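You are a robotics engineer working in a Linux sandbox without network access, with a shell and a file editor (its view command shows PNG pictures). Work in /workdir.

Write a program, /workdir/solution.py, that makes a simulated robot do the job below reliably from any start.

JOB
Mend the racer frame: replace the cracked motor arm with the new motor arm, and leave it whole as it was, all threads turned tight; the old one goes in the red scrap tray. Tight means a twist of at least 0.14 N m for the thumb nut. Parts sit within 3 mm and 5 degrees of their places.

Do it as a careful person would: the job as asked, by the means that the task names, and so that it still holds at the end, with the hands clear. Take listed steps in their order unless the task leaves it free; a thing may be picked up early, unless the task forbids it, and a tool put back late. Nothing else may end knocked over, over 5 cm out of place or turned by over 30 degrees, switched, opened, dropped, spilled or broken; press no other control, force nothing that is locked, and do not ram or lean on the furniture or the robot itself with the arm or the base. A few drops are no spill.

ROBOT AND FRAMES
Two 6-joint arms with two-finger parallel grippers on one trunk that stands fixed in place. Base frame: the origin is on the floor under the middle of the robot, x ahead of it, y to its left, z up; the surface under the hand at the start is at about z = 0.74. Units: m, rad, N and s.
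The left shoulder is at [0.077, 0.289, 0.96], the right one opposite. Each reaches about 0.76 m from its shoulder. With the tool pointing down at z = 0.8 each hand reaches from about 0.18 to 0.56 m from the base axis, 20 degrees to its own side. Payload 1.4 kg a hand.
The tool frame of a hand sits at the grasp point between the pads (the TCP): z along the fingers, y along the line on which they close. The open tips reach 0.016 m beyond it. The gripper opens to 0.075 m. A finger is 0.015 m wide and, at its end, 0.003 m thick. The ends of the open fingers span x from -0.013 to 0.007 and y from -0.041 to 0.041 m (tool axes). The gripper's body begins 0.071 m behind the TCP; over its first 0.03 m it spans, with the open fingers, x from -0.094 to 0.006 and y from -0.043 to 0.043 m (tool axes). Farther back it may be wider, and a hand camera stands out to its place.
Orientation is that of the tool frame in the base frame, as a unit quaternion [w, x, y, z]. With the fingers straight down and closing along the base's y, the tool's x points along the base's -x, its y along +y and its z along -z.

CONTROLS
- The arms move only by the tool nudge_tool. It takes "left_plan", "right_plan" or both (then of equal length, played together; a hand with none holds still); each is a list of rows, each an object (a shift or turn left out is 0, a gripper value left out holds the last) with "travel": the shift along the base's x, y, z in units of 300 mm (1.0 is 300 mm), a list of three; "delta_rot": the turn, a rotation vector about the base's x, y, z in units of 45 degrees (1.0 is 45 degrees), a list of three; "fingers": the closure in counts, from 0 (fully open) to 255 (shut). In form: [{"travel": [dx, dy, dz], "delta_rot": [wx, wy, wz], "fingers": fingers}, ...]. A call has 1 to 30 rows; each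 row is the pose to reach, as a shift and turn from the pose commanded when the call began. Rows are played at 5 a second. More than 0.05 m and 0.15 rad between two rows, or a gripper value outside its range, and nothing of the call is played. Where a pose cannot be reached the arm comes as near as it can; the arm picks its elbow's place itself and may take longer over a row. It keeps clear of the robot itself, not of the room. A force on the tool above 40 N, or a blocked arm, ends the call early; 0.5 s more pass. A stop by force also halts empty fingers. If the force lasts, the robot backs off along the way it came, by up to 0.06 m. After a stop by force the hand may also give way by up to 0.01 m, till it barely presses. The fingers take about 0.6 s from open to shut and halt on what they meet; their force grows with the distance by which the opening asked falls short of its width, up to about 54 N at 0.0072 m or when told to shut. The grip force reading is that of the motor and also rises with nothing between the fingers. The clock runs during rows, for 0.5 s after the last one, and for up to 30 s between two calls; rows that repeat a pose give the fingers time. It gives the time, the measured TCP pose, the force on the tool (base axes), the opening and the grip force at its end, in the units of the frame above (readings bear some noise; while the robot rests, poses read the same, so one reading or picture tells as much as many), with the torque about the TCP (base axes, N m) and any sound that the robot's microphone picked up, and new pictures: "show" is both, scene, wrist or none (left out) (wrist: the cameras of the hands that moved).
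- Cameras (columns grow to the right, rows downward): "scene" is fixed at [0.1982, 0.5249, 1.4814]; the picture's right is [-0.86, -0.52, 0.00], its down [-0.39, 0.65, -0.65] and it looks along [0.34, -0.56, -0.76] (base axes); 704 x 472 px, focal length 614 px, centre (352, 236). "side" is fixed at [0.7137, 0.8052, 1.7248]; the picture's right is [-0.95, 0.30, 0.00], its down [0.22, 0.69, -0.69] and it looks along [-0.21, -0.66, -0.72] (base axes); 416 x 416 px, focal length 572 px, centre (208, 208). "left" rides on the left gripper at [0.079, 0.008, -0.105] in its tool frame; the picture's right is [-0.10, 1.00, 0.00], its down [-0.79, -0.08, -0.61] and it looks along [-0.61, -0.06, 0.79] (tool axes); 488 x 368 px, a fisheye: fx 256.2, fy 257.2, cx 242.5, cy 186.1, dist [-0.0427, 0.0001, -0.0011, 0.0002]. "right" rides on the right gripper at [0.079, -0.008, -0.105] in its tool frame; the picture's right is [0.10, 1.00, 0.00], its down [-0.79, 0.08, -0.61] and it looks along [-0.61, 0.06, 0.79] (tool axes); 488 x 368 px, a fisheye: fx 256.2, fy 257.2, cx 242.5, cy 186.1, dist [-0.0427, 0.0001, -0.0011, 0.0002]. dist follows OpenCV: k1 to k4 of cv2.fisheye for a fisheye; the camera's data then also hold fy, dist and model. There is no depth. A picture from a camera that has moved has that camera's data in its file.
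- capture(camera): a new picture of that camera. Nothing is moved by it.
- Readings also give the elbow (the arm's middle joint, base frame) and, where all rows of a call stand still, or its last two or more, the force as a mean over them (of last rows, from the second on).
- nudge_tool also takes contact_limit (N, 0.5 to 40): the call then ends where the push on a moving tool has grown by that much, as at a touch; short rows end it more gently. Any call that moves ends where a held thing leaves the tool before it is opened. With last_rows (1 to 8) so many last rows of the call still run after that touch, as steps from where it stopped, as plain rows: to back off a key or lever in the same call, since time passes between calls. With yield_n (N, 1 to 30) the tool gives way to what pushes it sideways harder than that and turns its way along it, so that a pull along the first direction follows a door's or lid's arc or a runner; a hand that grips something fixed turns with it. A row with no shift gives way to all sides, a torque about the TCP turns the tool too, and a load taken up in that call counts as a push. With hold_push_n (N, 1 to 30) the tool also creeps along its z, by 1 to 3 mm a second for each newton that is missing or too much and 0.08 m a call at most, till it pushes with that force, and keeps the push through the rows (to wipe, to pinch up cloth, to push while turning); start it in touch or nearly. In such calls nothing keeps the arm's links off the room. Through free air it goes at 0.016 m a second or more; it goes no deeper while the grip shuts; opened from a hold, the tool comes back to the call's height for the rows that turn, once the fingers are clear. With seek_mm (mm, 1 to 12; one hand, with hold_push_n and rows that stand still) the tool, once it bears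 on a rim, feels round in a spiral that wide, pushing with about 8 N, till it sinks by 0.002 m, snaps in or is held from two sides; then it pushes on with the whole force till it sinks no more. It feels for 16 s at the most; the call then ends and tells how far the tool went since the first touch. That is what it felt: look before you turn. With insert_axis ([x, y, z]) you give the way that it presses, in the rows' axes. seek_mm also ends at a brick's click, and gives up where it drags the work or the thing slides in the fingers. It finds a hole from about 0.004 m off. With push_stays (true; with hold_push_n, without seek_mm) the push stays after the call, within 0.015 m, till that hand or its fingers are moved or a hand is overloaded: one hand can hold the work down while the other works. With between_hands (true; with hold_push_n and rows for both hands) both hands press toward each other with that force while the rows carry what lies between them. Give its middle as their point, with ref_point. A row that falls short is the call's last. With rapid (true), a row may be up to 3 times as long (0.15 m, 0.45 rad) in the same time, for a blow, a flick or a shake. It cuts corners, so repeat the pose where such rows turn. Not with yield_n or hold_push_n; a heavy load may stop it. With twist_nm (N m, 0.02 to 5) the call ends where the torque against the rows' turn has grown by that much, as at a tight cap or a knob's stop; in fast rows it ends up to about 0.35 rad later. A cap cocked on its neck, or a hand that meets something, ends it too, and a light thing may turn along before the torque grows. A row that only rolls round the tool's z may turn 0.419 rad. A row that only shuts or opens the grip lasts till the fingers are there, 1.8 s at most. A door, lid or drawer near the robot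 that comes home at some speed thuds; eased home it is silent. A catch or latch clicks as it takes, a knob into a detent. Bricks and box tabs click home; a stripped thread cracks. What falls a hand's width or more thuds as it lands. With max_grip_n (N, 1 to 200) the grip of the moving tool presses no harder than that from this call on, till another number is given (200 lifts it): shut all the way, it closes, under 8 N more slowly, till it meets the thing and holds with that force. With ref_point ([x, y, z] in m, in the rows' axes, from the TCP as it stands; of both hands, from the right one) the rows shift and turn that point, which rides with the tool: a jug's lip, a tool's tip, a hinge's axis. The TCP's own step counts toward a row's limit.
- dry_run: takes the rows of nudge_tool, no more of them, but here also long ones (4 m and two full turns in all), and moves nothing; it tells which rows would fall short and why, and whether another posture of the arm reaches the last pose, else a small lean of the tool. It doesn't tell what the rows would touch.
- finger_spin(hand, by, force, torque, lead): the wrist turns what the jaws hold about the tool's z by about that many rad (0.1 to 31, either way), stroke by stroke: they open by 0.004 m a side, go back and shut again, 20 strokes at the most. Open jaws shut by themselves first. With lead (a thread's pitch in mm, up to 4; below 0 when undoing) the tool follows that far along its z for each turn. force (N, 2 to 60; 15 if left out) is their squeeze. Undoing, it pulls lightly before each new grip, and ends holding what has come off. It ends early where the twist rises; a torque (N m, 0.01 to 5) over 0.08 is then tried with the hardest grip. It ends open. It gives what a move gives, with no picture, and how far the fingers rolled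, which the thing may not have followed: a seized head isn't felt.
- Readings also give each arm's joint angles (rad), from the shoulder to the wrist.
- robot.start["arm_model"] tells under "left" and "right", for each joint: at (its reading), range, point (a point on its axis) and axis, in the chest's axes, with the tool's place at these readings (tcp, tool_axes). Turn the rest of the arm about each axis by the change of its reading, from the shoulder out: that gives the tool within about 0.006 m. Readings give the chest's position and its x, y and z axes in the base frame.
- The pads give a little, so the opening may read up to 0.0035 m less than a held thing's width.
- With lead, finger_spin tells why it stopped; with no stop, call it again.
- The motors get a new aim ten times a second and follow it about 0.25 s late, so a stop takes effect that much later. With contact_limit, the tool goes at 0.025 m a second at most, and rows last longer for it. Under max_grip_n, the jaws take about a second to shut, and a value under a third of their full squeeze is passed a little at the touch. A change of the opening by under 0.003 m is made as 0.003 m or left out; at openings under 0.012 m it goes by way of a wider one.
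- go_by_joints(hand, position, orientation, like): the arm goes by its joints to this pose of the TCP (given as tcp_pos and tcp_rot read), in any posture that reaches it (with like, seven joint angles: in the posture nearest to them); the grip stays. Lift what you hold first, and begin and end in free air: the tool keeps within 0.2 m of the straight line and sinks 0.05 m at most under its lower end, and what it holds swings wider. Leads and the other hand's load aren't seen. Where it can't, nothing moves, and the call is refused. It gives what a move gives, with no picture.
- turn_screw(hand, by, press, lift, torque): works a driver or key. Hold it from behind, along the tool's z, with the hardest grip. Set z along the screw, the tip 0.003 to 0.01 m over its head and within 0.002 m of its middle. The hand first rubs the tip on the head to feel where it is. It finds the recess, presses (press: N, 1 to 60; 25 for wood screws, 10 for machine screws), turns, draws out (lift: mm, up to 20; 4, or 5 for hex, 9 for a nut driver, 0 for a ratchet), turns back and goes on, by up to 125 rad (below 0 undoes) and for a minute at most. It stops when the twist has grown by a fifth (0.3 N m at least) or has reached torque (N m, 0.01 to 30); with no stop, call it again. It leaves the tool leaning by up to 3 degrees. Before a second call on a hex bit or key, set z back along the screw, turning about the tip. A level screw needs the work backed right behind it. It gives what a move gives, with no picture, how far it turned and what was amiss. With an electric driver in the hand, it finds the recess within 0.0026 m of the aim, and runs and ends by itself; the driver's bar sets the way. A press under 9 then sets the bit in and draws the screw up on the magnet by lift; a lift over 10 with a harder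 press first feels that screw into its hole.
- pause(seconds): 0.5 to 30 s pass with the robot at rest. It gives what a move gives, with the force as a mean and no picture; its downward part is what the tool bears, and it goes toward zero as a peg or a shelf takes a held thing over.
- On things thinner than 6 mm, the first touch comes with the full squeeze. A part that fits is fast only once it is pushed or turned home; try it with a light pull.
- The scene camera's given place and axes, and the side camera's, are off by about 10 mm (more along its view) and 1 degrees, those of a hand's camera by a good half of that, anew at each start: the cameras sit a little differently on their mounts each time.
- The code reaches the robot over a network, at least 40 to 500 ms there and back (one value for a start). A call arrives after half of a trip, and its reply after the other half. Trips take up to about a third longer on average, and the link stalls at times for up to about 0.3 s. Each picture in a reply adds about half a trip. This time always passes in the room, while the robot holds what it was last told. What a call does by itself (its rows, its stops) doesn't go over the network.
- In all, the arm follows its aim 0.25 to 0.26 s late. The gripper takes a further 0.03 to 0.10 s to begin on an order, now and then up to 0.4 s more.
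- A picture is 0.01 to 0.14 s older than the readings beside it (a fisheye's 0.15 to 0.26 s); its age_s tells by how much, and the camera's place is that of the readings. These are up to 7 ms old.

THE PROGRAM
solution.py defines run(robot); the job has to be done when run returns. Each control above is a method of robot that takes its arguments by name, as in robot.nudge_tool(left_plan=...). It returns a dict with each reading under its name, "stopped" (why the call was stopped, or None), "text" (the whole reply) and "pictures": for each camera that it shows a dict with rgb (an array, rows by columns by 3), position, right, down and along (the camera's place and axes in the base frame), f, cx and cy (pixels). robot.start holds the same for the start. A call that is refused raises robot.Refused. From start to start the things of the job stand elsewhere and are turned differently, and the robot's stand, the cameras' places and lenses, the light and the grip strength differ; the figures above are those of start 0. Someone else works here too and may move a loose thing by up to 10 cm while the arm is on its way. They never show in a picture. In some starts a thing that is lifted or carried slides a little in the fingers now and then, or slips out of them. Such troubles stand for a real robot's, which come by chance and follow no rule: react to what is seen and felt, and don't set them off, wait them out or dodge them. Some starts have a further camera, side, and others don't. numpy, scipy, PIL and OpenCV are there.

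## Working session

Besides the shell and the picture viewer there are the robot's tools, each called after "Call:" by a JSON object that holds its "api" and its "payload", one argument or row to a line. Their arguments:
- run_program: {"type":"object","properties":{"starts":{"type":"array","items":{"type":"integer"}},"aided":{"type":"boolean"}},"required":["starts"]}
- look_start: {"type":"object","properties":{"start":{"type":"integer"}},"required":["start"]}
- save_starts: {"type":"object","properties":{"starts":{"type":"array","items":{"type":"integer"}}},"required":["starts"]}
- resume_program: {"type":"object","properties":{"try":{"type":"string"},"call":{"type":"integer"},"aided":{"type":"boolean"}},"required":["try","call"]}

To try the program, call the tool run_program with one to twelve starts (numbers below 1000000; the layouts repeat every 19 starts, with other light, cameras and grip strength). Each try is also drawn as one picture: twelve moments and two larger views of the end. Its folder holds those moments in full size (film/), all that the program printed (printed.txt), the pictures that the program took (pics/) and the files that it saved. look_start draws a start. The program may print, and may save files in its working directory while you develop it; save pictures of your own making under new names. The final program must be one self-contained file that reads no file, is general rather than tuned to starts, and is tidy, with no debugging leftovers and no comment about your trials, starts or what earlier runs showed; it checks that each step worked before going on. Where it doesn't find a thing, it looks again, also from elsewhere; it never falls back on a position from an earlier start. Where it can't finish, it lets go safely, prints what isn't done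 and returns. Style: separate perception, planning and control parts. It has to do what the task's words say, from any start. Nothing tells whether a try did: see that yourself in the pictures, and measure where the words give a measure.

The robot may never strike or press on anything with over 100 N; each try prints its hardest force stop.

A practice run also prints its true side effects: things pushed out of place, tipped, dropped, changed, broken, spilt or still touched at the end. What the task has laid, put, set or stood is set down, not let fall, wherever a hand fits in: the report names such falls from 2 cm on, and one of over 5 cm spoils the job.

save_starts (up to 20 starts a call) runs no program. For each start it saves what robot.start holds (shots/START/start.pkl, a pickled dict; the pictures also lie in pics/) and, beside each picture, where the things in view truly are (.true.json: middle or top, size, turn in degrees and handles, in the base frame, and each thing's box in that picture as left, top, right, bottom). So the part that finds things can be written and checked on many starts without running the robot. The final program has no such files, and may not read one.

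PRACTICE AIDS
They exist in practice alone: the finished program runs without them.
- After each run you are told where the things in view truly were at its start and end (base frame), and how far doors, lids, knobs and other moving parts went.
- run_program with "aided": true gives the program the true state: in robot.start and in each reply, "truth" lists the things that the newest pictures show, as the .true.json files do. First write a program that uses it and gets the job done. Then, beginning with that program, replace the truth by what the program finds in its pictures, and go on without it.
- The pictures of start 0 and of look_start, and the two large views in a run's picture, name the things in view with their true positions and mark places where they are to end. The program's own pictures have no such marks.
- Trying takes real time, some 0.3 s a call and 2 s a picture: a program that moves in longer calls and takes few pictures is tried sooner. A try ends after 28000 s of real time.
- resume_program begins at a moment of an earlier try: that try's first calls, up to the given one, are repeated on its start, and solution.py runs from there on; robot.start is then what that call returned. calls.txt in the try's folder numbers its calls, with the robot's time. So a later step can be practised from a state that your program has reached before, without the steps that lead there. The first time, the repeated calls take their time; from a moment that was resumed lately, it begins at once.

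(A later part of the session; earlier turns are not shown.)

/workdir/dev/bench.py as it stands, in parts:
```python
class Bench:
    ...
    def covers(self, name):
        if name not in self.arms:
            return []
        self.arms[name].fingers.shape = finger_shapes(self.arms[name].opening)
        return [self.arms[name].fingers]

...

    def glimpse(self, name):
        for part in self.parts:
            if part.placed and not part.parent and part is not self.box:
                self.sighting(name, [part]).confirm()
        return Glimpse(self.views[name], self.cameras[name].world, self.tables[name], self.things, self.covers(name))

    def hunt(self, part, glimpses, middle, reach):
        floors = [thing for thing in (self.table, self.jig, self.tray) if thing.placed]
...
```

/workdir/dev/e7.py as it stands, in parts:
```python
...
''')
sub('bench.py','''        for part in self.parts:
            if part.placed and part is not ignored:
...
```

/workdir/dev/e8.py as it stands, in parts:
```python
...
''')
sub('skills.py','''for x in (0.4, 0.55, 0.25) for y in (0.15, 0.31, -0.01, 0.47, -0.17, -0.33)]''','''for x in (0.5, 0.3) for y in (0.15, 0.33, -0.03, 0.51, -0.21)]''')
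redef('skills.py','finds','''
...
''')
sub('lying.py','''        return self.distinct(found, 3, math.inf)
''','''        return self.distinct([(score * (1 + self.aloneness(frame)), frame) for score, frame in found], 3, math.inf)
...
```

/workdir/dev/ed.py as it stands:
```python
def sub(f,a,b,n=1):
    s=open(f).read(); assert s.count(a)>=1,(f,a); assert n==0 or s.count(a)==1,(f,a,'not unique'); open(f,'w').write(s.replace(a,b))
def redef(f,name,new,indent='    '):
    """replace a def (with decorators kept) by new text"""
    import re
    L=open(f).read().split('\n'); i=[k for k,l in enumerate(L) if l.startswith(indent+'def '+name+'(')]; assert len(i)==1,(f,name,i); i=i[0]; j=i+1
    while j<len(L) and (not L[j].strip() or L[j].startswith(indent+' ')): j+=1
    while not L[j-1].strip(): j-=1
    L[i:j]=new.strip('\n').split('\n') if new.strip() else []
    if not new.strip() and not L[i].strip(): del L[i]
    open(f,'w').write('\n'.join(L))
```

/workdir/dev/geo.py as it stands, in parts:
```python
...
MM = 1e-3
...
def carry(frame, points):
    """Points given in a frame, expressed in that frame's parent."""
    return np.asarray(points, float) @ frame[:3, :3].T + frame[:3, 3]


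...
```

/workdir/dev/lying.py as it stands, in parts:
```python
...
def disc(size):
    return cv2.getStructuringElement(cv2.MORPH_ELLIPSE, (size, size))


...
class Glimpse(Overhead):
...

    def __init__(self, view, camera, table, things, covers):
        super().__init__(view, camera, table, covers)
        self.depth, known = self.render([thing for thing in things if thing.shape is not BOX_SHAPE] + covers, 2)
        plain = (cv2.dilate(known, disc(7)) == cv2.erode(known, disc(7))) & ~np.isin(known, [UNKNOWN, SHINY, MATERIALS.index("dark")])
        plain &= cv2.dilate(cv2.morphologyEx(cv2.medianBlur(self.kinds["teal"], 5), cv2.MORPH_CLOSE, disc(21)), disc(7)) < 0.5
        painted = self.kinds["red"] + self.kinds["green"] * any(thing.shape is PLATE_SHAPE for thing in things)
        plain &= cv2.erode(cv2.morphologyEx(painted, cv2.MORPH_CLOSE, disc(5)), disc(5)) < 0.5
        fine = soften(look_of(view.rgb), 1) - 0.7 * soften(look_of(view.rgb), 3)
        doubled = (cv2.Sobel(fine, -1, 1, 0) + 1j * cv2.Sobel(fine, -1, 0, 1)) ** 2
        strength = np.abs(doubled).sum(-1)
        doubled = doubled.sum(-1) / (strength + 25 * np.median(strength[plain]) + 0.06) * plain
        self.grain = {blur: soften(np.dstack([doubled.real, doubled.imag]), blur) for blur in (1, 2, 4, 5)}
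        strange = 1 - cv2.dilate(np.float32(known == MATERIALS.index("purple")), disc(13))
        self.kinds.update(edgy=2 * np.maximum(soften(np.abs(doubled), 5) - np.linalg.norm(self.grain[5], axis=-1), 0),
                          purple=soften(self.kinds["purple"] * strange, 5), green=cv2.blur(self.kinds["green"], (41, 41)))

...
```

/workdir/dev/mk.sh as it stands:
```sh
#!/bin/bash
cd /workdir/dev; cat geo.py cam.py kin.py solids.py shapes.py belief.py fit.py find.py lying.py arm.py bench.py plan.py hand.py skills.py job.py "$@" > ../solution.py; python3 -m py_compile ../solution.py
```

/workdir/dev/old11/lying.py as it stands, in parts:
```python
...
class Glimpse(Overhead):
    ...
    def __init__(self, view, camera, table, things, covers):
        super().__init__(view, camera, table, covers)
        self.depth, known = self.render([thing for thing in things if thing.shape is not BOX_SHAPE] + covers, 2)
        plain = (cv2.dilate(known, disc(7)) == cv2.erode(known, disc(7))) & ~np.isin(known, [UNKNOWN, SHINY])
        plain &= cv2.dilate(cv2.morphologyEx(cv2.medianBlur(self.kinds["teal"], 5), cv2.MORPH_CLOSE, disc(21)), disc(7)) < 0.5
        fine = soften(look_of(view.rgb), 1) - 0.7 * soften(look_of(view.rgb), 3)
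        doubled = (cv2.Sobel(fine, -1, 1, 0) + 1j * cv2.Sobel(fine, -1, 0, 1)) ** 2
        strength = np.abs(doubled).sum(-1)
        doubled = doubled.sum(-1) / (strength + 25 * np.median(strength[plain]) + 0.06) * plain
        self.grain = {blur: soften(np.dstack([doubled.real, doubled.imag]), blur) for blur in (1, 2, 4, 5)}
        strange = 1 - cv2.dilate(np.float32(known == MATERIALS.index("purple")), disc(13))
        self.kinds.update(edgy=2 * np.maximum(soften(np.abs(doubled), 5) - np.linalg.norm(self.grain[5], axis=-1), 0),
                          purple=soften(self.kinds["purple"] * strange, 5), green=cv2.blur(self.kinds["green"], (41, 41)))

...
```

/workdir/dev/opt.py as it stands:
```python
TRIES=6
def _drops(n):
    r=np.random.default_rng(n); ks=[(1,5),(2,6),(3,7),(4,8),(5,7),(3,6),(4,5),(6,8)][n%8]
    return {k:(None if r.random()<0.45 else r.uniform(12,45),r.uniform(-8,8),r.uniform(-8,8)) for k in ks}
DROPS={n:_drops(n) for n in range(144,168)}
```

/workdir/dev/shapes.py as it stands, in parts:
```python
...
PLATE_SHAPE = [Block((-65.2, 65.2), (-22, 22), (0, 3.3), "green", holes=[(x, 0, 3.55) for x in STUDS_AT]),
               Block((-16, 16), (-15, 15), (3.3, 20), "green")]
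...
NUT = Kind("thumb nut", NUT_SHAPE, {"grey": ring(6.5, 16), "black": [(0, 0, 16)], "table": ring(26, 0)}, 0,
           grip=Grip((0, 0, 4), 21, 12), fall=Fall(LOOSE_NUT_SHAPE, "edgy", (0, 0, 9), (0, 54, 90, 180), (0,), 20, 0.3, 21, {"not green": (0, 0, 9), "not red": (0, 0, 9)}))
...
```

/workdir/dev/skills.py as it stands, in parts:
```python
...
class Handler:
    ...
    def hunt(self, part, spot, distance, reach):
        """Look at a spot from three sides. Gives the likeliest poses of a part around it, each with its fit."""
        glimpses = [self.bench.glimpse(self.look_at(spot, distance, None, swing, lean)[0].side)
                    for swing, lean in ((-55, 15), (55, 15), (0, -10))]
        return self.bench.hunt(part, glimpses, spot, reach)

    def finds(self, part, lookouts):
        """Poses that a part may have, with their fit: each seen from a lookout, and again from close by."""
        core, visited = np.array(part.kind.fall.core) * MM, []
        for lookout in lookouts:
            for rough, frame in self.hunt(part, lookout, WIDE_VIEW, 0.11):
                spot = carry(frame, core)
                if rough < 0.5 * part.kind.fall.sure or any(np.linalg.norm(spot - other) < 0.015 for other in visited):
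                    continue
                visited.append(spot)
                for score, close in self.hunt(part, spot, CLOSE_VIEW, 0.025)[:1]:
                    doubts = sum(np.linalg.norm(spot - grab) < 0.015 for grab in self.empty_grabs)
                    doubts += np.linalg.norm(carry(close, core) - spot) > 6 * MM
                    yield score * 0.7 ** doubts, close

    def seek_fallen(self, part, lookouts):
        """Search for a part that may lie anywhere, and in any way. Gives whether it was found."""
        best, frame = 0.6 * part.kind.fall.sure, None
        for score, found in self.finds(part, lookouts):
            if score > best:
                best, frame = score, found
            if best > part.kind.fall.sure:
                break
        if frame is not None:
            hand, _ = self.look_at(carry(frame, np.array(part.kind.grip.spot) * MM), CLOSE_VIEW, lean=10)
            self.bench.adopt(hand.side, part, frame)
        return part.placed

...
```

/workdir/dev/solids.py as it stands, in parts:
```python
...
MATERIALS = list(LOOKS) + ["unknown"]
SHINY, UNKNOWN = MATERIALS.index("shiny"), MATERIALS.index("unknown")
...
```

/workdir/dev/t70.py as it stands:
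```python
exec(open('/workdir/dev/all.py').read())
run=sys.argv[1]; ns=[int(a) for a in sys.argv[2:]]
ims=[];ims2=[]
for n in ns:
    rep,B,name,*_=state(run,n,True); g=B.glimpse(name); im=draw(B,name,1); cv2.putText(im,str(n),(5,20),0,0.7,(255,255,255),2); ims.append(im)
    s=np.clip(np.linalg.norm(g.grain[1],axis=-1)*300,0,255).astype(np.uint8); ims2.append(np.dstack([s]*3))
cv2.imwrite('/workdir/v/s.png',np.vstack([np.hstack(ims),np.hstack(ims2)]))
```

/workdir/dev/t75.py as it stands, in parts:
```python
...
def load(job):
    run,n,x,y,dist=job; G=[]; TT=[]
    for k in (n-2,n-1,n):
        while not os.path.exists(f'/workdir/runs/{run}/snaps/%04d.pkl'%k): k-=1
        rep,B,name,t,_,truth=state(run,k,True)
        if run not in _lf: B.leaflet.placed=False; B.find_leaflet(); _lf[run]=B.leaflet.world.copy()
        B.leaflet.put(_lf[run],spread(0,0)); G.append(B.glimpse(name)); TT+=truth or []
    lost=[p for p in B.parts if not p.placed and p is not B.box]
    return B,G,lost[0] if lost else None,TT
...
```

View /workdir/v/s.png

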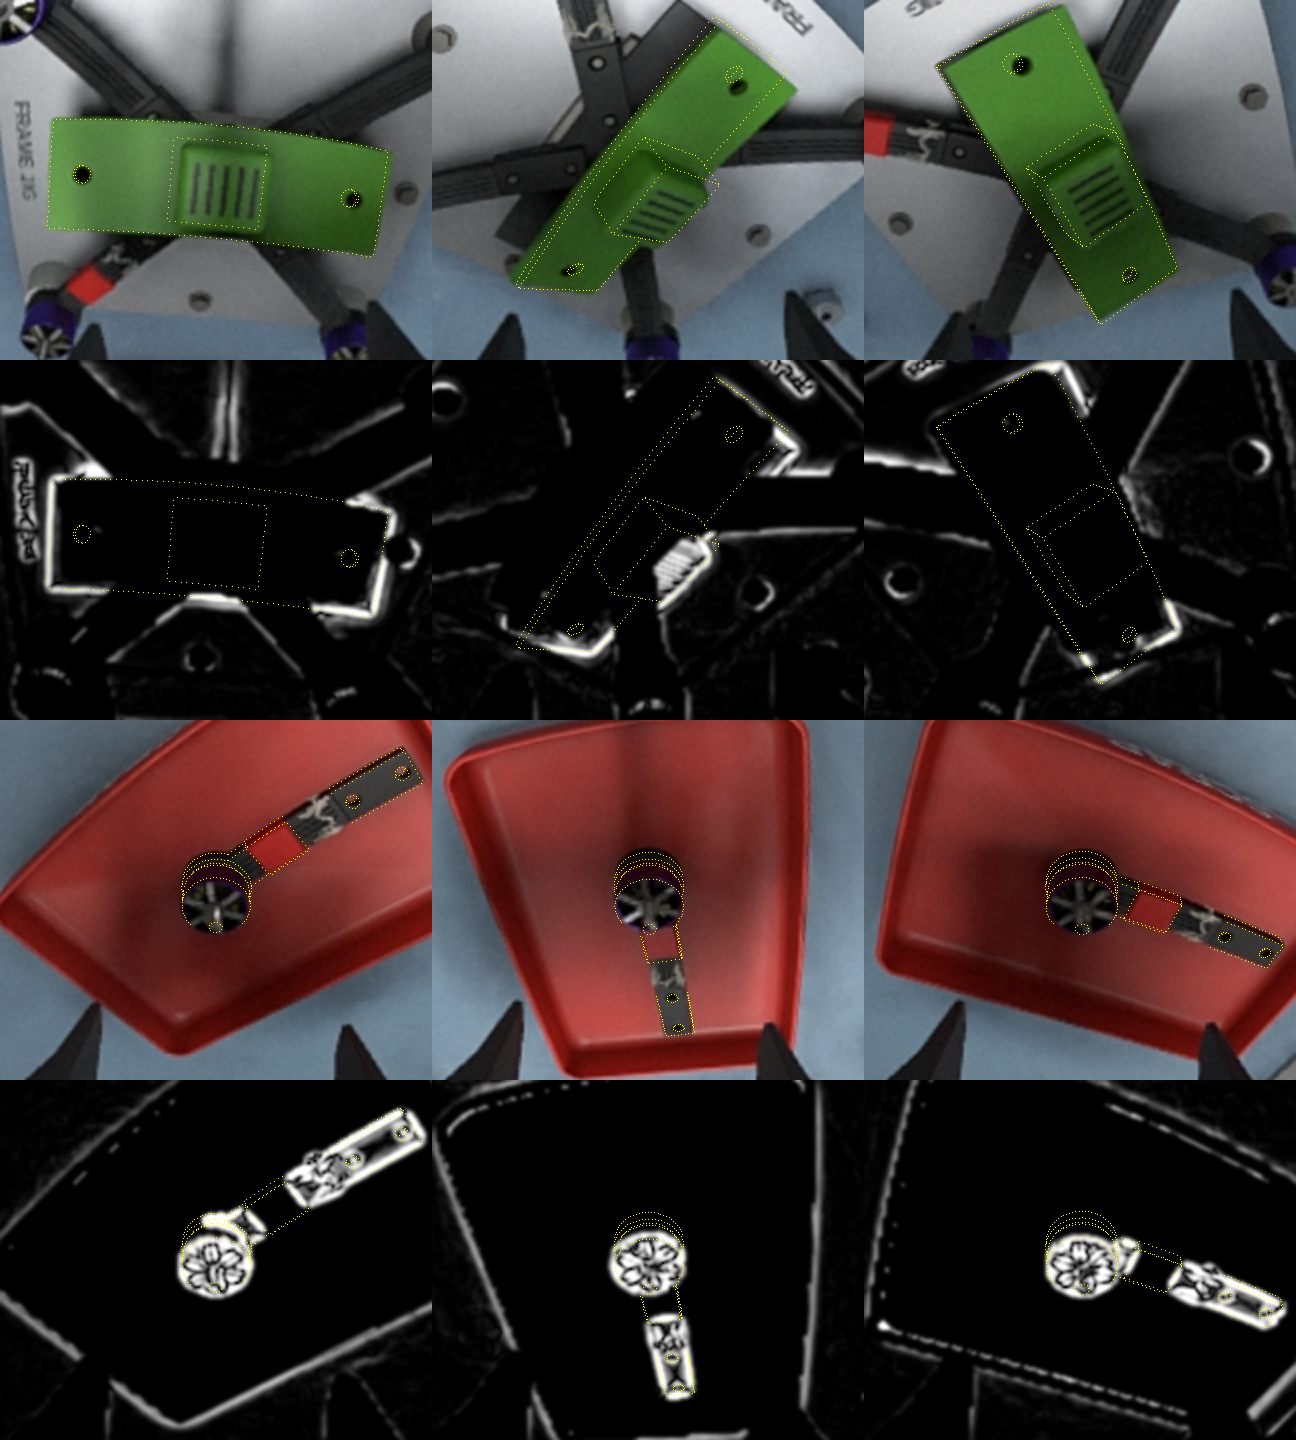

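```bash
cd /workdir/dev; export OMP_NUM_THREADS=1 OPENBLAS_NUM_THREADS=1; python3 - <<'EOF'
from ed import *
sub('lying.py','''~np.isin(known, [UNKNOWN, SHINY, MATERIALS.index("dark")])''','''~np.isin(known, [UNKNOWN, SHINY])''')
sub('lying.py','''        painted = self.kinds["red"] + self.kinds["green"] * any(thing.shape is PLATE_SHAPE for thing in things)
        plain &= cv2.erode(cv2.morphologyEx(painted, cv2.MORPH_CLOSE, disc(5)), disc(5)) < 0.5
''','''        if sought is NUT:  # slots, grooves and rims within other things could pass for so small a part
            painted = cv2.morphologyEx(self.kinds["red"] + self.kinds["green"], cv2.MORPH_CLOSE, disc(5))
            plain &= (cv2.erode(painted, disc(5)) < 0.5) & (known != MATERIALS.index("dark"))
''')
sub('lying.py','table, things, covers):','table, things, covers, sought):')
sub('bench.py','def glimpse(self, name):','def glimpse(self, name, sought):')
sub('bench.py','self.things, self.covers(name))\n\n    def hunt','self.things, self.covers(name), sought.kind)\n\n    def hunt')
sub('skills.py','swing, lean)[0].side)','swing, lean)[0].side, part)')
sub('t75.py','G.append(B.glimpse(name)); TT+=truth or []','lost=[p for p in B.parts if not p.placed and p is not B.box]; G.append(B.glimpse(name,(lost+[B.plate])[0])); TT+=truth or []')
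sub('t70.py','g=B.glimpse(name);','g=B.glimpse(name,([p for p in B.parts if not p.placed and p is not B.box]+[B.plate])[0]);')
EOF
python3 t80.py 154:1 150:1 147:1 154:3
```

```text
('025_start154', 124, 525.0, 157.0, 0.2) clamp plate found 0.56 [525.5 158.4  41.4] 19.5594662984947 odd 0.05 col 1.00 ['0.67', '0.60', '0.56'] [18.4]
('025_start150', 171, 526.0, -171.0, 0.2) cracked motor arm found 1.04 [ 526.5 -170.9   20.2] 0.45007790411236376 odd 0.00 col 1.00 ['1.12', '0.92', '1.07'] [16.7]
('025_start147', 141, 406.0, 114.0, 0.2) cracked motor arm found 0.40 [405.3 114.2  39.7] 3.632748457036845 odd 0.00 col 1.00 ['0.39', '0.32', '0.50'] [16.7]
('025_start154', 155, 518.0, 158.0, 0.2) clamp plate found 0.68 [517.9 160.2  41.3] 17.597745152450262 odd 0.05 col 1.00 ['0.65', '0.73', '0.80'] [12.3]
```

```bash
cd /workdir/dev; python3 - <<'EOF'
from ed import *
sub('skills.py','''rough < 0.5 * part.kind.fall.sure or''','''rough < 0.4 * part.kind.fall.sure or''')
sub('skills.py','''                    doubts += np.linalg.norm(carry(close, core) - spot) > 6 * MM
''','''                    doubts += np.linalg.norm(carry(close, core) - spot) > 6 * MM
                    doubts += np.linalg.norm(spot - lookouts[0]) > 0.17
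''')
sub('skills.py','best, frame = 0.6 * part.kind.fall.sure, None','best, frame = 0.5 * part.kind.fall.sure, None')
EOF
./mk.sh dv.py dbg.py opt.py
```

```text
(no output)
```

Call:
{"api": "run_program", "payload": {
  "starts": [156,157,158,159,160,161,162,163,164,165,166,167],
  "aided": true
}}

```text
start 156: the program ran to its end; ended at 1900 s after 376 calls; force stops 0; side effects: none; picture: runs/026_start156/film.png
truly, at the start (base frame, m): motor arm middle [0.579, 0.101, 0.78], turned -45.0 degrees; motor arm middle [0.579, 0.199, 0.78], turned 45.0 degrees; motor arm middle [0.481, 0.199, 0.78], turned 135.0 degrees; motor arm middle [0.514, 0.387, 0.757], turned 166.0 degrees; clamp plate middle [0.53, 0.15, 0.779], turned -90.0 degrees; thumb nut middle [0.478, 0.15, 0.781], turned -90.0 degrees; thumb nut middle [0.582, 0.15, 0.781], turned -90.0 degrees; cracked motor arm middle [0.481, 0.101, 0.78], turned -135.0 degrees; red scrap tray top [0.52, -0.1, 0.744], turned -90.0 degrees; receiver box middle [0.315, 0.17, 0.755], turned -96.0 degrees; scrap tray middle [0.52, -0.1, 0.754], turned -90.0 degrees; racer body middle [0.53, 0.15, 0.763], turned -90.0 degrees
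truly, at the end (base frame, m): motor arm middle [0.579, 0.101, 0.78], turned -45.0 degrees; motor arm middle [0.579, 0.199, 0.78], turned 44.0 degrees; motor arm middle [0.48, 0.199, 0.78], turned 136.0 degrees; motor arm middle [0.514, 0.387, 0.757], turned 166.0 degrees; clamp plate middle [0.392, 0.319, 0.75], turned -92.0 degrees; thumb nut middle [0.517, 0.314, 0.748], turned -95.0 degrees; thumb nut middle [0.373, 0.082, 0.748], turned -85.0 degrees; cracked motor arm middle [0.521, -0.102, 0.761], turned -91.0 degrees; red scrap tray top [0.523, -0.099, 0.744], turned -90.0 degrees; receiver box middle [0.315, 0.17, 0.755], turned -96.0 degrees; scrap tray middle [0.523, -0.099, 0.754], turned -90.0 degrees; racer body middle [0.53, 0.15, 0.763], turned -90.0 degrees
[198] step 4: the cracked motor arm is nowhere to be seen
[233] step 4: the cracked motor arm is nowhere to be seen
[268] step 4: the cracked motor arm is nowhere to be seen
[306] step 4: the cracked motor arm is nowhere to be seen
[341] step 4: the cracked motor arm is nowhere to be seen
[376] step 4: the cracked motor arm is nowhere to be seen
NOT DONE putting the cracked arm in the scrap tray

start 157: the program ran to its end; ended at 1495 s after 406 calls; force stops 0; side effects: none; picture: runs/026_start157/film.png
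truly, at the start (base frame, m): motor arm middle [0.579, 0.101, 0.78], turned -45.0 degrees; motor arm middle [0.579, 0.199, 0.78], turned 45.0 degrees; motor arm middle [0.481, 0.199, 0.78], turned 135.0 degrees; motor arm middle [0.444, 0.439, 0.757], turned -8.0 degrees; clamp plate middle [0.53, 0.15, 0.779], turned -90.0 degrees; thumb nut middle [0.478, 0.15, 0.781], turned -90.0 degrees; thumb nut middle [0.582, 0.15, 0.781], turned -90.0 degrees; cracked motor arm middle [0.481, 0.101, 0.78], turned -135.0 degrees; red scrap tray top [0.52, -0.1, 0.744], turned -90.0 degrees; receiver box middle [0.315, 0.17, 0.755], turned -96.0 degrees; racer body middle [0.53, 0.15, 0.763], turned -90.0 degrees; scrap tray middle [0.52, -0.1, 0.754], turned -90.0 degrees
truly, at the end (base frame, m): motor arm middle [0.578, 0.1, 0.78], turned -48.0 degrees; motor arm middle [0.581, 0.198, 0.78], turned 43.0 degrees; motor arm middle [0.482, 0.2, 0.78], turned 134.0 degrees; motor arm middle [0.48, 0.103, 0.78], turned -138.0 degrees; clamp plate middle [0.53, 0.15, 0.779], turned -92.0 degrees; thumb nut middle [0.478, 0.151, 0.781], turned -98.0 degrees; thumb nut middle [0.582, 0.149, 0.781], turned -119.0 degrees; cracked motor arm middle [0.52, -0.101, 0.761], turned -90.0 degrees; red scrap tray top [0.52, -0.1, 0.744], turned -90.0 degrees; receiver box middle [0.315, 0.17, 0.755], turned -96.0 degrees; racer body middle [0.53, 0.15, 0.763], turned -91.0 degrees; scrap tray middle [0.52, -0.1, 0.754], turned -90.0 degrees
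[110] step 3: the clamp plate slipped out of the fingers
[213] step 6: the clamp plate slipped out of the fingers
done 406

start 158: the program ran to its end; ended at 1716 s after 468 calls; force stops 0; side effects: none; picture: runs/026_start158/film.png
truly, at the start (base frame, m): motor arm middle [0.529, 0.051, 0.78], turned -45.0 degrees; motor arm middle [0.529, 0.149, 0.78], turned 45.0 degrees; motor arm middle [0.431, 0.149, 0.78], turned 135.0 degrees; motor arm middle [0.506, 0.384, 0.757], turned 104.0 degrees; clamp plate middle [0.48, 0.1, 0.779], turned -90.0 degrees; thumb nut middle [0.428, 0.1, 0.781], turned -90.0 degrees; thumb nut middle [0.532, 0.1, 0.781], turned -90.0 degrees; cracked motor arm middle [0.431, 0.051, 0.78], turned -135.0 degrees; red scrap tray top [0.47, -0.15, 0.744], turned -90.0 degrees; receiver box middle [0.265, 0.12, 0.755], turned -96.0 degrees; racer body middle [0.48, 0.1, 0.763], turned -90.0 degrees; scrap tray middle [0.47, -0.15, 0.754], turned -90.0 degrees
truly, at the end (base frame, m): motor arm middle [0.528, 0.05, 0.78], turned -46.0 degrees; motor arm middle [0.529, 0.149, 0.78], turned 46.0 degrees; motor arm middle [0.431, 0.149, 0.78], turned 134.0 degrees; motor arm middle [0.43, 0.052, 0.78], turned -136.0 degrees; clamp plate middle [0.48, 0.1, 0.779], turned -91.0 degrees; thumb nut middle [0.428, 0.101, 0.781], turned -141.0 degrees; thumb nut middle [0.532, 0.099, 0.781], turned -87.0 degrees; cracked motor arm middle [0.474, -0.153, 0.761], turned -87.0 degrees; red scrap tray top [0.478, -0.15, 0.744], turned -90.0 degrees; receiver box middle [0.265, 0.12, 0.755], turned -96.0 degrees; scrap tray middle [0.478, -0.15, 0.754], turned -90.0 degrees; racer body middle [0.48, 0.1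, 0.763], turned -91.0 degrees
[151] step 4: the cracked motor arm slipped out of the fingers
[230] step 5: the motor arm slipped out of the fingers
done 468

start 159: the program ran to its end; ended at 1602 s after 350 calls; force stops 0; side effects: none; picture: runs/026_start159/film.png
truly, at the start (base frame, m): motor arm middle [0.579, 0.001, 0.78], turned -45.0 degrees; motor arm middle [0.579, 0.099, 0.78], turned 45.0 degrees; motor arm middle [0.481, 0.099, 0.78], turned 135.0 degrees; motor arm middle [0.538, 0.241, 0.757], turned 44.0 degrees; clamp plate middle [0.53, 0.05, 0.779], turned -90.0 degrees; thumb nut middle [0.478, 0.05, 0.781], turned -90.0 degrees; thumb nut middle [0.582, 0.05, 0.781], turned -90.0 degrees; cracked motor arm middle [0.481, 0.001, 0.78], turned -135.0 degrees; red scrap tray top [0.52, -0.2, 0.744], turned -90.0 degrees; receiver box middle [0.315, 0.07, 0.755], turned -96.0 degrees; scrap tray middle [0.52, -0.2, 0.754], turned -90.0 degrees; racer body middle [0.53, 0.05, 0.763], turned -90.0 degrees
truly, at the end (base frame, m): motor arm middle [0.58, 0.002, 0.78], turned -43.0 degrees; motor arm middle [0.579, 0.099, 0.78], turned 45.0 degrees; motor arm middle [0.481, 0.099, 0.78], turned 136.0 degrees; motor arm middle [0.538, 0.241, 0.757], turned 44.0 degrees; clamp plate middle [0.422, 0.274, 0.75], turned -90.0 degrees; thumb nut middle [0.37, -0.041, 0.748], turned -90.0 degrees; thumb nut middle [0.44, 0.201, 0.748], turned -83.0 degrees; cracked motor arm middle [0.497, -0.083, 0.75], turned -92.0 degrees; red scrap tray top [0.52, -0.2, 0.744], turned -90.0 degrees; scrap tray middle [0.52, -0.2, 0.754], turned -90.0 degrees
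[175] step 4: the cracked motor arm slipped out of the fingers
[210] step 4: the cracked motor arm is nowhere to be seen
[245] step 4: the cracked motor arm is nowhere to be seen
[280] step 4: the cracked motor arm is nowhere to be seen
[315] step 4: the cracked motor arm is nowhere to be seen
[350] step 4: the cracked motor arm is nowhere to be seen
NOT DONE putting the cracked arm in the scrap tray

start 160: the program ran to its end; ended at 486 s after 117 calls; force stops 0; side effects: ar cover is still touched; picture: runs/026_start160/film.png
truly, at the start (base frame, m): motor arm middle [0.579, 0.001, 0.78], turned -45.0 degrees; motor arm middle [0.579, 0.099, 0.78], turned 45.0 degrees; motor arm middle [0.481, 0.099, 0.78], turned 135.0 degrees; motor arm middle [0.437, 0.292, 0.757], turned -145.0 degrees; clamp plate middle [0.53, 0.05, 0.779], turned -90.0 degrees; thumb nut middle [0.478, 0.05, 0.781], turned -90.0 degrees; thumb nut middle [0.582, 0.05, 0.781], turned -90.0 degrees; cracked motor arm middle [0.481, 0.001, 0.78], turned -135.0 degrees; red scrap tray top [0.52, -0.2, 0.744], turned -90.0 degrees; receiver box middle [0.315, 0.07, 0.755], turned -96.0 degrees; scrap tray middle [0.52, -0.2, 0.754], turned -90.0 degrees; racer body middle [0.53, 0.05, 0.763], turned -90.0 degrees
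truly, at the end (base frame, m): motor arm middle [0.58, 0.001, 0.781], turned -45.0 degrees; motor arm middle [0.579, 0.1, 0.78], turned 47.0 degrees; motor arm middle [0.481, 0.098, 0.78], turned 136.0 degrees; motor arm middle [0.437, 0.292, 0.757], turned -145.0 degrees; clamp plate middle [0.531, 0.05, 0.779], turned -89.0 degrees; thumb nut middle [0.451, 0.055, 0.754], turned 163.0 degrees; thumb nut middle [0.582, 0.05, 0.781], turned -90.0 degrees; cracked motor arm middle [0.482, 0.0, 0.781], turned -134.0 degrees; red scrap tray top [0.52, -0.2, 0.744], turned -90.0 degrees; racer body middle [0.531, 0.05, 0.763], turned -90.0 degrees; receiver box middle [0.315, 0.07, 0.755], turned -96.0 degrees; scrap tray middle [0.52, -0.2, 0.754], turned -90.0 degrees; leaflet middle [0.835, 0.101, 0.873], turned -89.0 degrees
[53] step 1: the thumb nut slipped out of the fingers
[68] step 1: the fingers did not get around the thumb nut
[80] step 1: the fingers did not get around the thumb nut
[92] step 1: the fingers did not get around the thumb nut
[104] step 1: the fingers did not get around the thumb nut
[117] step 1: the fingers did not get around the thumb nut
NOT DONE taking a thumb nut off

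start 161: the program ran to its end; ended at 1793 s after 334 calls; force stops 0; side effects: none; picture: runs/026_start161/film.png
truly, at the start (base frame, m): motor arm middle [0.529, 0.151, 0.78], turned -45.0 degrees; motor arm middle [0.529, 0.249, 0.78], turned 45.0 degrees; motor arm middle [0.431, 0.249, 0.78], turned 135.0 degrees; motor arm middle [0.417, 0.37, 0.757], turned -22.0 degrees; clamp plate middle [0.48, 0.2, 0.779], turned -90.0 degrees; thumb nut middle [0.428, 0.2, 0.781], turned -90.0 degrees; thumb nut middle [0.532, 0.2, 0.781], turned -90.0 degrees; cracked motor arm middle [0.431, 0.151, 0.78], turned -135.0 degrees; red scrap tray top [0.47, -0.05, 0.744], turned -90.0 degrees; receiver box middle [0.265, 0.22, 0.755], turned -96.0 degrees; scrap tray middle [0.47, -0.05, 0.754], turned -90.0 degrees; racer body middle [0.48, 0.2, 0.763], turned -90.0 degrees
truly, at the end (base frame, m): motor arm middle [0.528, 0.15, 0.78], turned -46.0 degrees; motor arm middle [0.53, 0.248, 0.78], turned 45.0 degrees; motor arm middle [0.431, 0.249, 0.78], turned 134.0 degrees; motor arm middle [0.417, 0.37, 0.757], turned -22.0 degrees; clamp plate middle [0.479, 0.199, 0.779], turned -91.0 degrees; thumb nut middle [0.324, 0.139, 0.748], turned -95.0 degrees; thumb nut middle [0.503, 0.172, 0.78], turned -120.0 degrees; cracked motor arm middle [0.431, 0.15, 0.78], turned -134.0 degrees; red scrap tray top [0.47, -0.05, 0.744], turned -90.0 degrees; receiver box middle [0.265, 0.22, 0.755], turned -96.0 degrees; scrap tray middle [0.47, -0.05, 0.754], turned -90.0 degrees; racer body middle [0.48, 0.2, 0.763], turned -91.0 degrees
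[84] step 2: the thumb nut slipped out of the fingers
[133] step 2: the thumb nut is nowhere to be seen
[184] step 2: the thumb nut is nowhere to be seen
[232] step 2: the thumb nut is nowhere to be seen
[286] step 2: the thumb nut is nowhere to be seen
[334] step 2: the thumb nut is nowhere to be seen
NOT DONE taking a thumb nut off

start 162: the program ran to its end; ended at 1446 s after 413 calls; force stops 0; side effects: none; picture: runs/026_start162/film.png
truly, at the start (base frame, m): motor arm middle [0.529, 0.001, 0.78], turned -45.0 degrees; motor arm middle [0.529, 0.099, 0.78], turned 45.0 degrees; motor arm middle [0.431, 0.099, 0.78], turned 135.0 degrees; motor arm middle [0.246, 0.276, 0.757], turned 63.0 degrees; clamp plate middle [0.48, 0.05, 0.779], turned -90.0 degrees; thumb nut middle [0.428, 0.05, 0.781], turned -90.0 degrees; thumb nut middle [0.532, 0.05, 0.781], turned -90.0 degrees; cracked motor arm middle [0.431, 0.001, 0.78], turned -135.0 degrees; red scrap tray top [0.47, -0.2, 0.744], turned -90.0 degrees; receiver box middle [0.265, 0.07, 0.755], turned -96.0 degrees; scrap tray middle [0.47, -0.2, 0.754], turned -90.0 degrees; racer body middle [0.48, 0.05, 0.763], turned -90.0 degrees
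truly, at the end (base frame, m): motor arm middle [0.528, 0.0, 0.78], turned -46.0 degrees; motor arm middle [0.531, 0.098, 0.78], turned 43.0 degrees; motor arm middle [0.431, 0.099, 0.78], turned 136.0 degrees; motor arm middle [0.431, 0.002, 0.78], turned -136.0 degrees; clamp plate middle [0.48, 0.05, 0.779], turned -91.0 degrees; thumb nut middle [0.428, 0.051, 0.781], turned -104.0 degrees; thumb nut middle [0.532, 0.049, 0.781], turned -139.0 degrees; cracked motor arm middle [0.461, -0.2, 0.761], turned -90.0 degrees; red scrap tray top [0.463, -0.2, 0.744], turned -90.0 degrees; scrap tray middle [0.463, -0.2, 0.754], turned -90.0 degrees; receiver box middle [0.265, 0.07, 0.755], turned -96.0 degrees; racer body middle [0.48, 0.05, 0.763], turned -91.0 degrees
[125] step 3: the clamp plate slipped out of the fingers
[239] step 7: the thumb nut slipped out of the fingers
done 413

start 163: the program ran to its end; ended at 1758 s after 494 calls; force stops 0; side effects: none; picture: runs/026_start163/film.png
truly, at the start (base frame, m): motor arm middle [0.579, 0.051, 0.78], turned -45.0 degrees; motor arm middle [0.579, 0.149, 0.78], turned 45.0 degrees; motor arm middle [0.481, 0.149, 0.78], turned 135.0 degrees; motor arm middle [0.41, 0.352, 0.757], turned -131.0 degrees; clamp plate middle [0.53, 0.1, 0.779], turned -90.0 degrees; thumb nut middle [0.478, 0.1, 0.781], turned -90.0 degrees; thumb nut middle [0.582, 0.1, 0.781], turned -90.0 degrees; cracked motor arm middle [0.481, 0.051, 0.78], turned -135.0 degrees; red scrap tray top [0.52, -0.15, 0.744], turned -90.0 degrees; scrap tray middle [0.52, -0.15, 0.754], turned -90.0 degrees; receiver box middle [0.315, 0.12, 0.755], turned -96.0 degrees; racer body middle [0.53, 0.1, 0.763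], turned -90.0 degrees
truly, at the end (base frame, m): motor arm middle [0.578, 0.05, 0.78], turned -47.0 degrees; motor arm middle [0.581, 0.148, 0.78], turned 44.0 degrees; motor arm middle [0.482, 0.149, 0.78], turned 135.0 degrees; motor arm middle [0.481, 0.051, 0.78], turned -135.0 degrees; clamp plate middle [0.53, 0.1, 0.779], turned -91.0 degrees; thumb nut middle [0.478, 0.101, 0.781], turned -97.0 degrees; thumb nut middle [0.582, 0.099, 0.781], turned -83.0 degrees; cracked motor arm middle [0.519, -0.149, 0.761], turned -90.0 degrees; red scrap tray top [0.519, -0.151, 0.744], turned -90.0 degrees; receiver box middle [0.315, 0.12, 0.755], turned -96.0 degrees; scrap tray middle [0.519, -0.151, 0.754], turned -90.0 degrees; racer body middle [0.53, 0.1, 0.763], turned -91.0 degrees
[151] step 4: the cracked motor arm slipped out of the fingers
[368] step 8: the thumb nut slipped out of the fingers
done 494

start 164: the program ran to its end; ended at 2342 s after 602 calls; force stops 0; side effects: none; picture: runs/026_start164/film.png
truly, at the start (base frame, m): motor arm middle [0.529, 0.051, 0.78], turned -45.0 degrees; motor arm middle [0.529, 0.149, 0.78], turned 45.0 degrees; motor arm middle [0.431, 0.149, 0.78], turned 135.0 degrees; motor arm middle [0.313, 0.333, 0.757], turned 179.0 degrees; clamp plate middle [0.48, 0.1, 0.779], turned -90.0 degrees; thumb nut middle [0.428, 0.1, 0.781], turned -90.0 degrees; thumb nut middle [0.532, 0.1, 0.781], turned -90.0 degrees; cracked motor arm middle [0.431, 0.051, 0.78], turned -135.0 degrees; red scrap tray top [0.47, -0.15, 0.744], turned -90.0 degrees; receiver box middle [0.265, 0.12, 0.755], turned -96.0 degrees; scrap tray middle [0.47, -0.15, 0.754], turned -90.0 degrees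; racer body middle [0.48, 0.1, 0.763], turned -90.0 degrees
truly, at the end (base frame, m): motor arm middle [0.527, 0.05, 0.78], turned -47.0 degrees; motor arm middle [0.53, 0.148, 0.78], turned 44.0 degrees; motor arm middle [0.43, 0.149, 0.78], turned 136.0 degrees; motor arm middle [0.43, 0.051, 0.78], turned -136.0 degrees; clamp plate middle [0.48, 0.1, 0.779], turned -91.0 degrees; thumb nut middle [0.428, 0.101, 0.781], turned -45.0 degrees; thumb nut middle [0.532, 0.099, 0.781], turned -121.0 degrees; cracked motor arm middle [0.473, -0.157, 0.761], turned -88.0 degrees; red scrap tray top [0.478, -0.152, 0.744], turned -90.0 degrees; receiver box middle [0.265, 0.12, 0.755], turned -96.0 degrees; scrap tray middle [0.478, -0.152, 0.754], turned -90.0 degrees; racer body middle [0.48, 0.1, 0.763], turned -91.0 degrees
[154] step 5: the motor arm slipped out of the fingers
[214] step 5: the fingers did not get around the motor arm
[231] step 5: the fingers did not get around the motor arm
[247] step 5: the fingers did not get around the motor arm
[374] step 7: the thumb nut slipped out of the fingers
done 602

start 165: the program ran to its end; ended at 1867 s after 468 calls; force stops 0; side effects: none; picture: runs/026_start165/film.png
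truly, at the start (base frame, m): motor arm middle [0.579, 0.051, 0.78], turned -45.0 degrees; motor arm middle [0.579, 0.149, 0.78], turned 45.0 degrees; motor arm middle [0.481, 0.149, 0.78], turned 135.0 degrees; motor arm middle [0.511, 0.445, 0.757], turned -68.0 degrees; clamp plate middle [0.53, 0.1, 0.779], turned -90.0 degrees; thumb nut middle [0.478, 0.1, 0.781], turned -90.0 degrees; thumb nut middle [0.582, 0.1, 0.781], turned -90.0 degrees; cracked motor arm middle [0.481, 0.051, 0.78], turned -135.0 degrees; red scrap tray top [0.52, -0.15, 0.744], turned -90.0 degrees; receiver box middle [0.315, 0.12, 0.755], turned -96.0 degrees; racer body middle [0.53, 0.1, 0.763], turned -90.0 degrees; scrap tray middle [0.52, -0.15, 0.754], turned -90.0 degrees
truly, at the end (base frame, m): motor arm middle [0.578, 0.05, 0.78], turned -48.0 degrees; motor arm middle [0.581, 0.148, 0.78], turned 43.0 degrees; motor arm middle [0.481, 0.15, 0.78], turned 134.0 degrees; motor arm middle [0.48, 0.052, 0.78], turned -136.0 degrees; clamp plate middle [0.53, 0.1, 0.779], turned -92.0 degrees; thumb nut middle [0.478, 0.101, 0.781], turned -85.0 degrees; thumb nut middle [0.582, 0.099, 0.781], turned -142.0 degrees; cracked motor arm middle [0.526, -0.152, 0.761], turned -89.0 degrees; red scrap tray top [0.529, -0.149, 0.744], turned -90.0 degrees; receiver box middle [0.315, 0.12, 0.755], turned -96.0 degrees; scrap tray middle [0.529, -0.149, 0.754], turned -90.0 degrees; racer body middle [0.53, 0.1, 0.763], turned -91.0 degrees
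[138] step 3: the clamp plate slipped out of the fingers
[272] step 6: the clamp plate slipped out of the fingers
done 468

start 166: the program ran to its end; ended at 2249 s after 510 calls; force stops 0; side effects: none; picture: runs/026_start166/film.png
truly, at the start (base frame, m): motor arm middle [0.529, 0.151, 0.78], turned -45.0 degrees; motor arm middle [0.529, 0.249, 0.78], turned 45.0 degrees; motor arm middle [0.431, 0.249, 0.78], turned 135.0 degrees; motor arm middle [0.441, 0.393, 0.757], turned 116.0 degrees; clamp plate middle [0.48, 0.2, 0.779], turned -90.0 degrees; thumb nut middle [0.428, 0.2, 0.781], turned -90.0 degrees; thumb nut middle [0.532, 0.2, 0.781], turned -90.0 degrees; cracked motor arm middle [0.431, 0.151, 0.78], turned -135.0 degrees; red scrap tray top [0.47, -0.05, 0.744], turned -90.0 degrees; receiver box middle [0.265, 0.22, 0.755], turned -96.0 degrees; scrap tray middle [0.47, -0.05, 0.754], turned -90.0 degrees; racer body middle [0.48, 0.2, 0.763], turned -90.0 degrees; leaflet middle [0.694, 0.191, 0.873], turned -89.0 degrees
truly, at the end (base frame, m): motor arm middle [0.528, 0.15, 0.78], turned -47.0 degrees; motor arm middle [0.529, 0.249, 0.78], turned 46.0 degrees; motor arm middle [0.432, 0.25, 0.78], turned 133.0 degrees; motor arm middle [0.429, 0.152, 0.78], turned -137.0 degrees; clamp plate middle [0.479, 0.2, 0.779], turned -91.0 degrees; thumb nut middle [0.428, 0.201, 0.781], turned -87.0 degrees; thumb nut middle [0.532, 0.199, 0.781], turned -104.0 degrees; cracked motor arm middle [0.475, -0.051, 0.761], turned -89.0 degrees; red scrap tray top [0.476, -0.05, 0.744], turned -90.0 degrees; receiver box middle [0.265, 0.22, 0.755], turned -96.0 degrees; racer body middle [0.48, 0.2, 0.763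], turned -91.0 degrees; scrap tray middle [0.476, -0.05, 0.754], turned -90.0 degrees
[140] step 4: the cracked motor arm slipped out of the fingers
[301] step 5: the motor arm slipped out of the fingers
done 510

start 167: the program ran to its end; ended at 2399 s after 622 calls; force stops 0; side effects: none; picture: runs/026_start167/film.png
truly, at the start (base frame, m): motor arm middle [0.529, 0.101, 0.78], turned -45.0 degrees; motor arm middle [0.529, 0.199, 0.78], turned 45.0 degrees; motor arm middle [0.431, 0.199, 0.78], turned 135.0 degrees; motor arm middle [0.512, 0.337, 0.757], turned -53.0 degrees; clamp plate middle [0.48, 0.15, 0.779], turned -90.0 degrees; thumb nut middle [0.428, 0.15, 0.781], turned -90.0 degrees; thumb nut middle [0.532, 0.15, 0.781], turned -90.0 degrees; cracked motor arm middle [0.431, 0.101, 0.78], turned -135.0 degrees; red scrap tray top [0.47, -0.1, 0.744], turned -90.0 degrees; receiver box middle [0.265, 0.17, 0.755], turned -96.0 degrees; racer body middle [0.48, 0.15, 0.763], turned -90.0 degrees; scrap tray middle [0.47, -0.1, 0.754], turned -90.0 degrees
truly, at the end (base frame, m): motor arm middle [0.529, 0.101, 0.78], turned -45.0 degrees; motor arm middle [0.53, 0.198, 0.78], turned 44.0 degrees; motor arm middle [0.432, 0.2, 0.78], turned 133.0 degrees; motor arm middle [0.429, 0.102, 0.78], turned -138.0 degrees; clamp plate middle [0.48, 0.15, 0.779], turned -91.0 degrees; thumb nut middle [0.428, 0.151, 0.781], turned -87.0 degrees; thumb nut middle [0.532, 0.149, 0.781], turned -1.0 degrees; cracked motor arm middle [0.466, -0.097, 0.761], turned -89.0 degrees; red scrap tray top [0.466, -0.093, 0.744], turned -90.0 degrees; receiver box middle [0.265, 0.17, 0.755], turned -96.0 degrees;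 racer body middle [0.48, 0.15, 0.763], turned -91.0 degrees; scrap tray middle [0.466, -0.093, 0.754], turned -90.0 degrees
[199] step 6: the clamp plate slipped out of the fingers
[323] step 8: the thumb nut slipped out of the fingers
[372] step 8: the thumb nut is nowhere to be seen
[422] step 8: the thumb nut is nowhere to be seen
[496] step 8: the fingers did not get around the thumb nut
[513] step 8: the fingers did not get around the thumb nut
done 622
```

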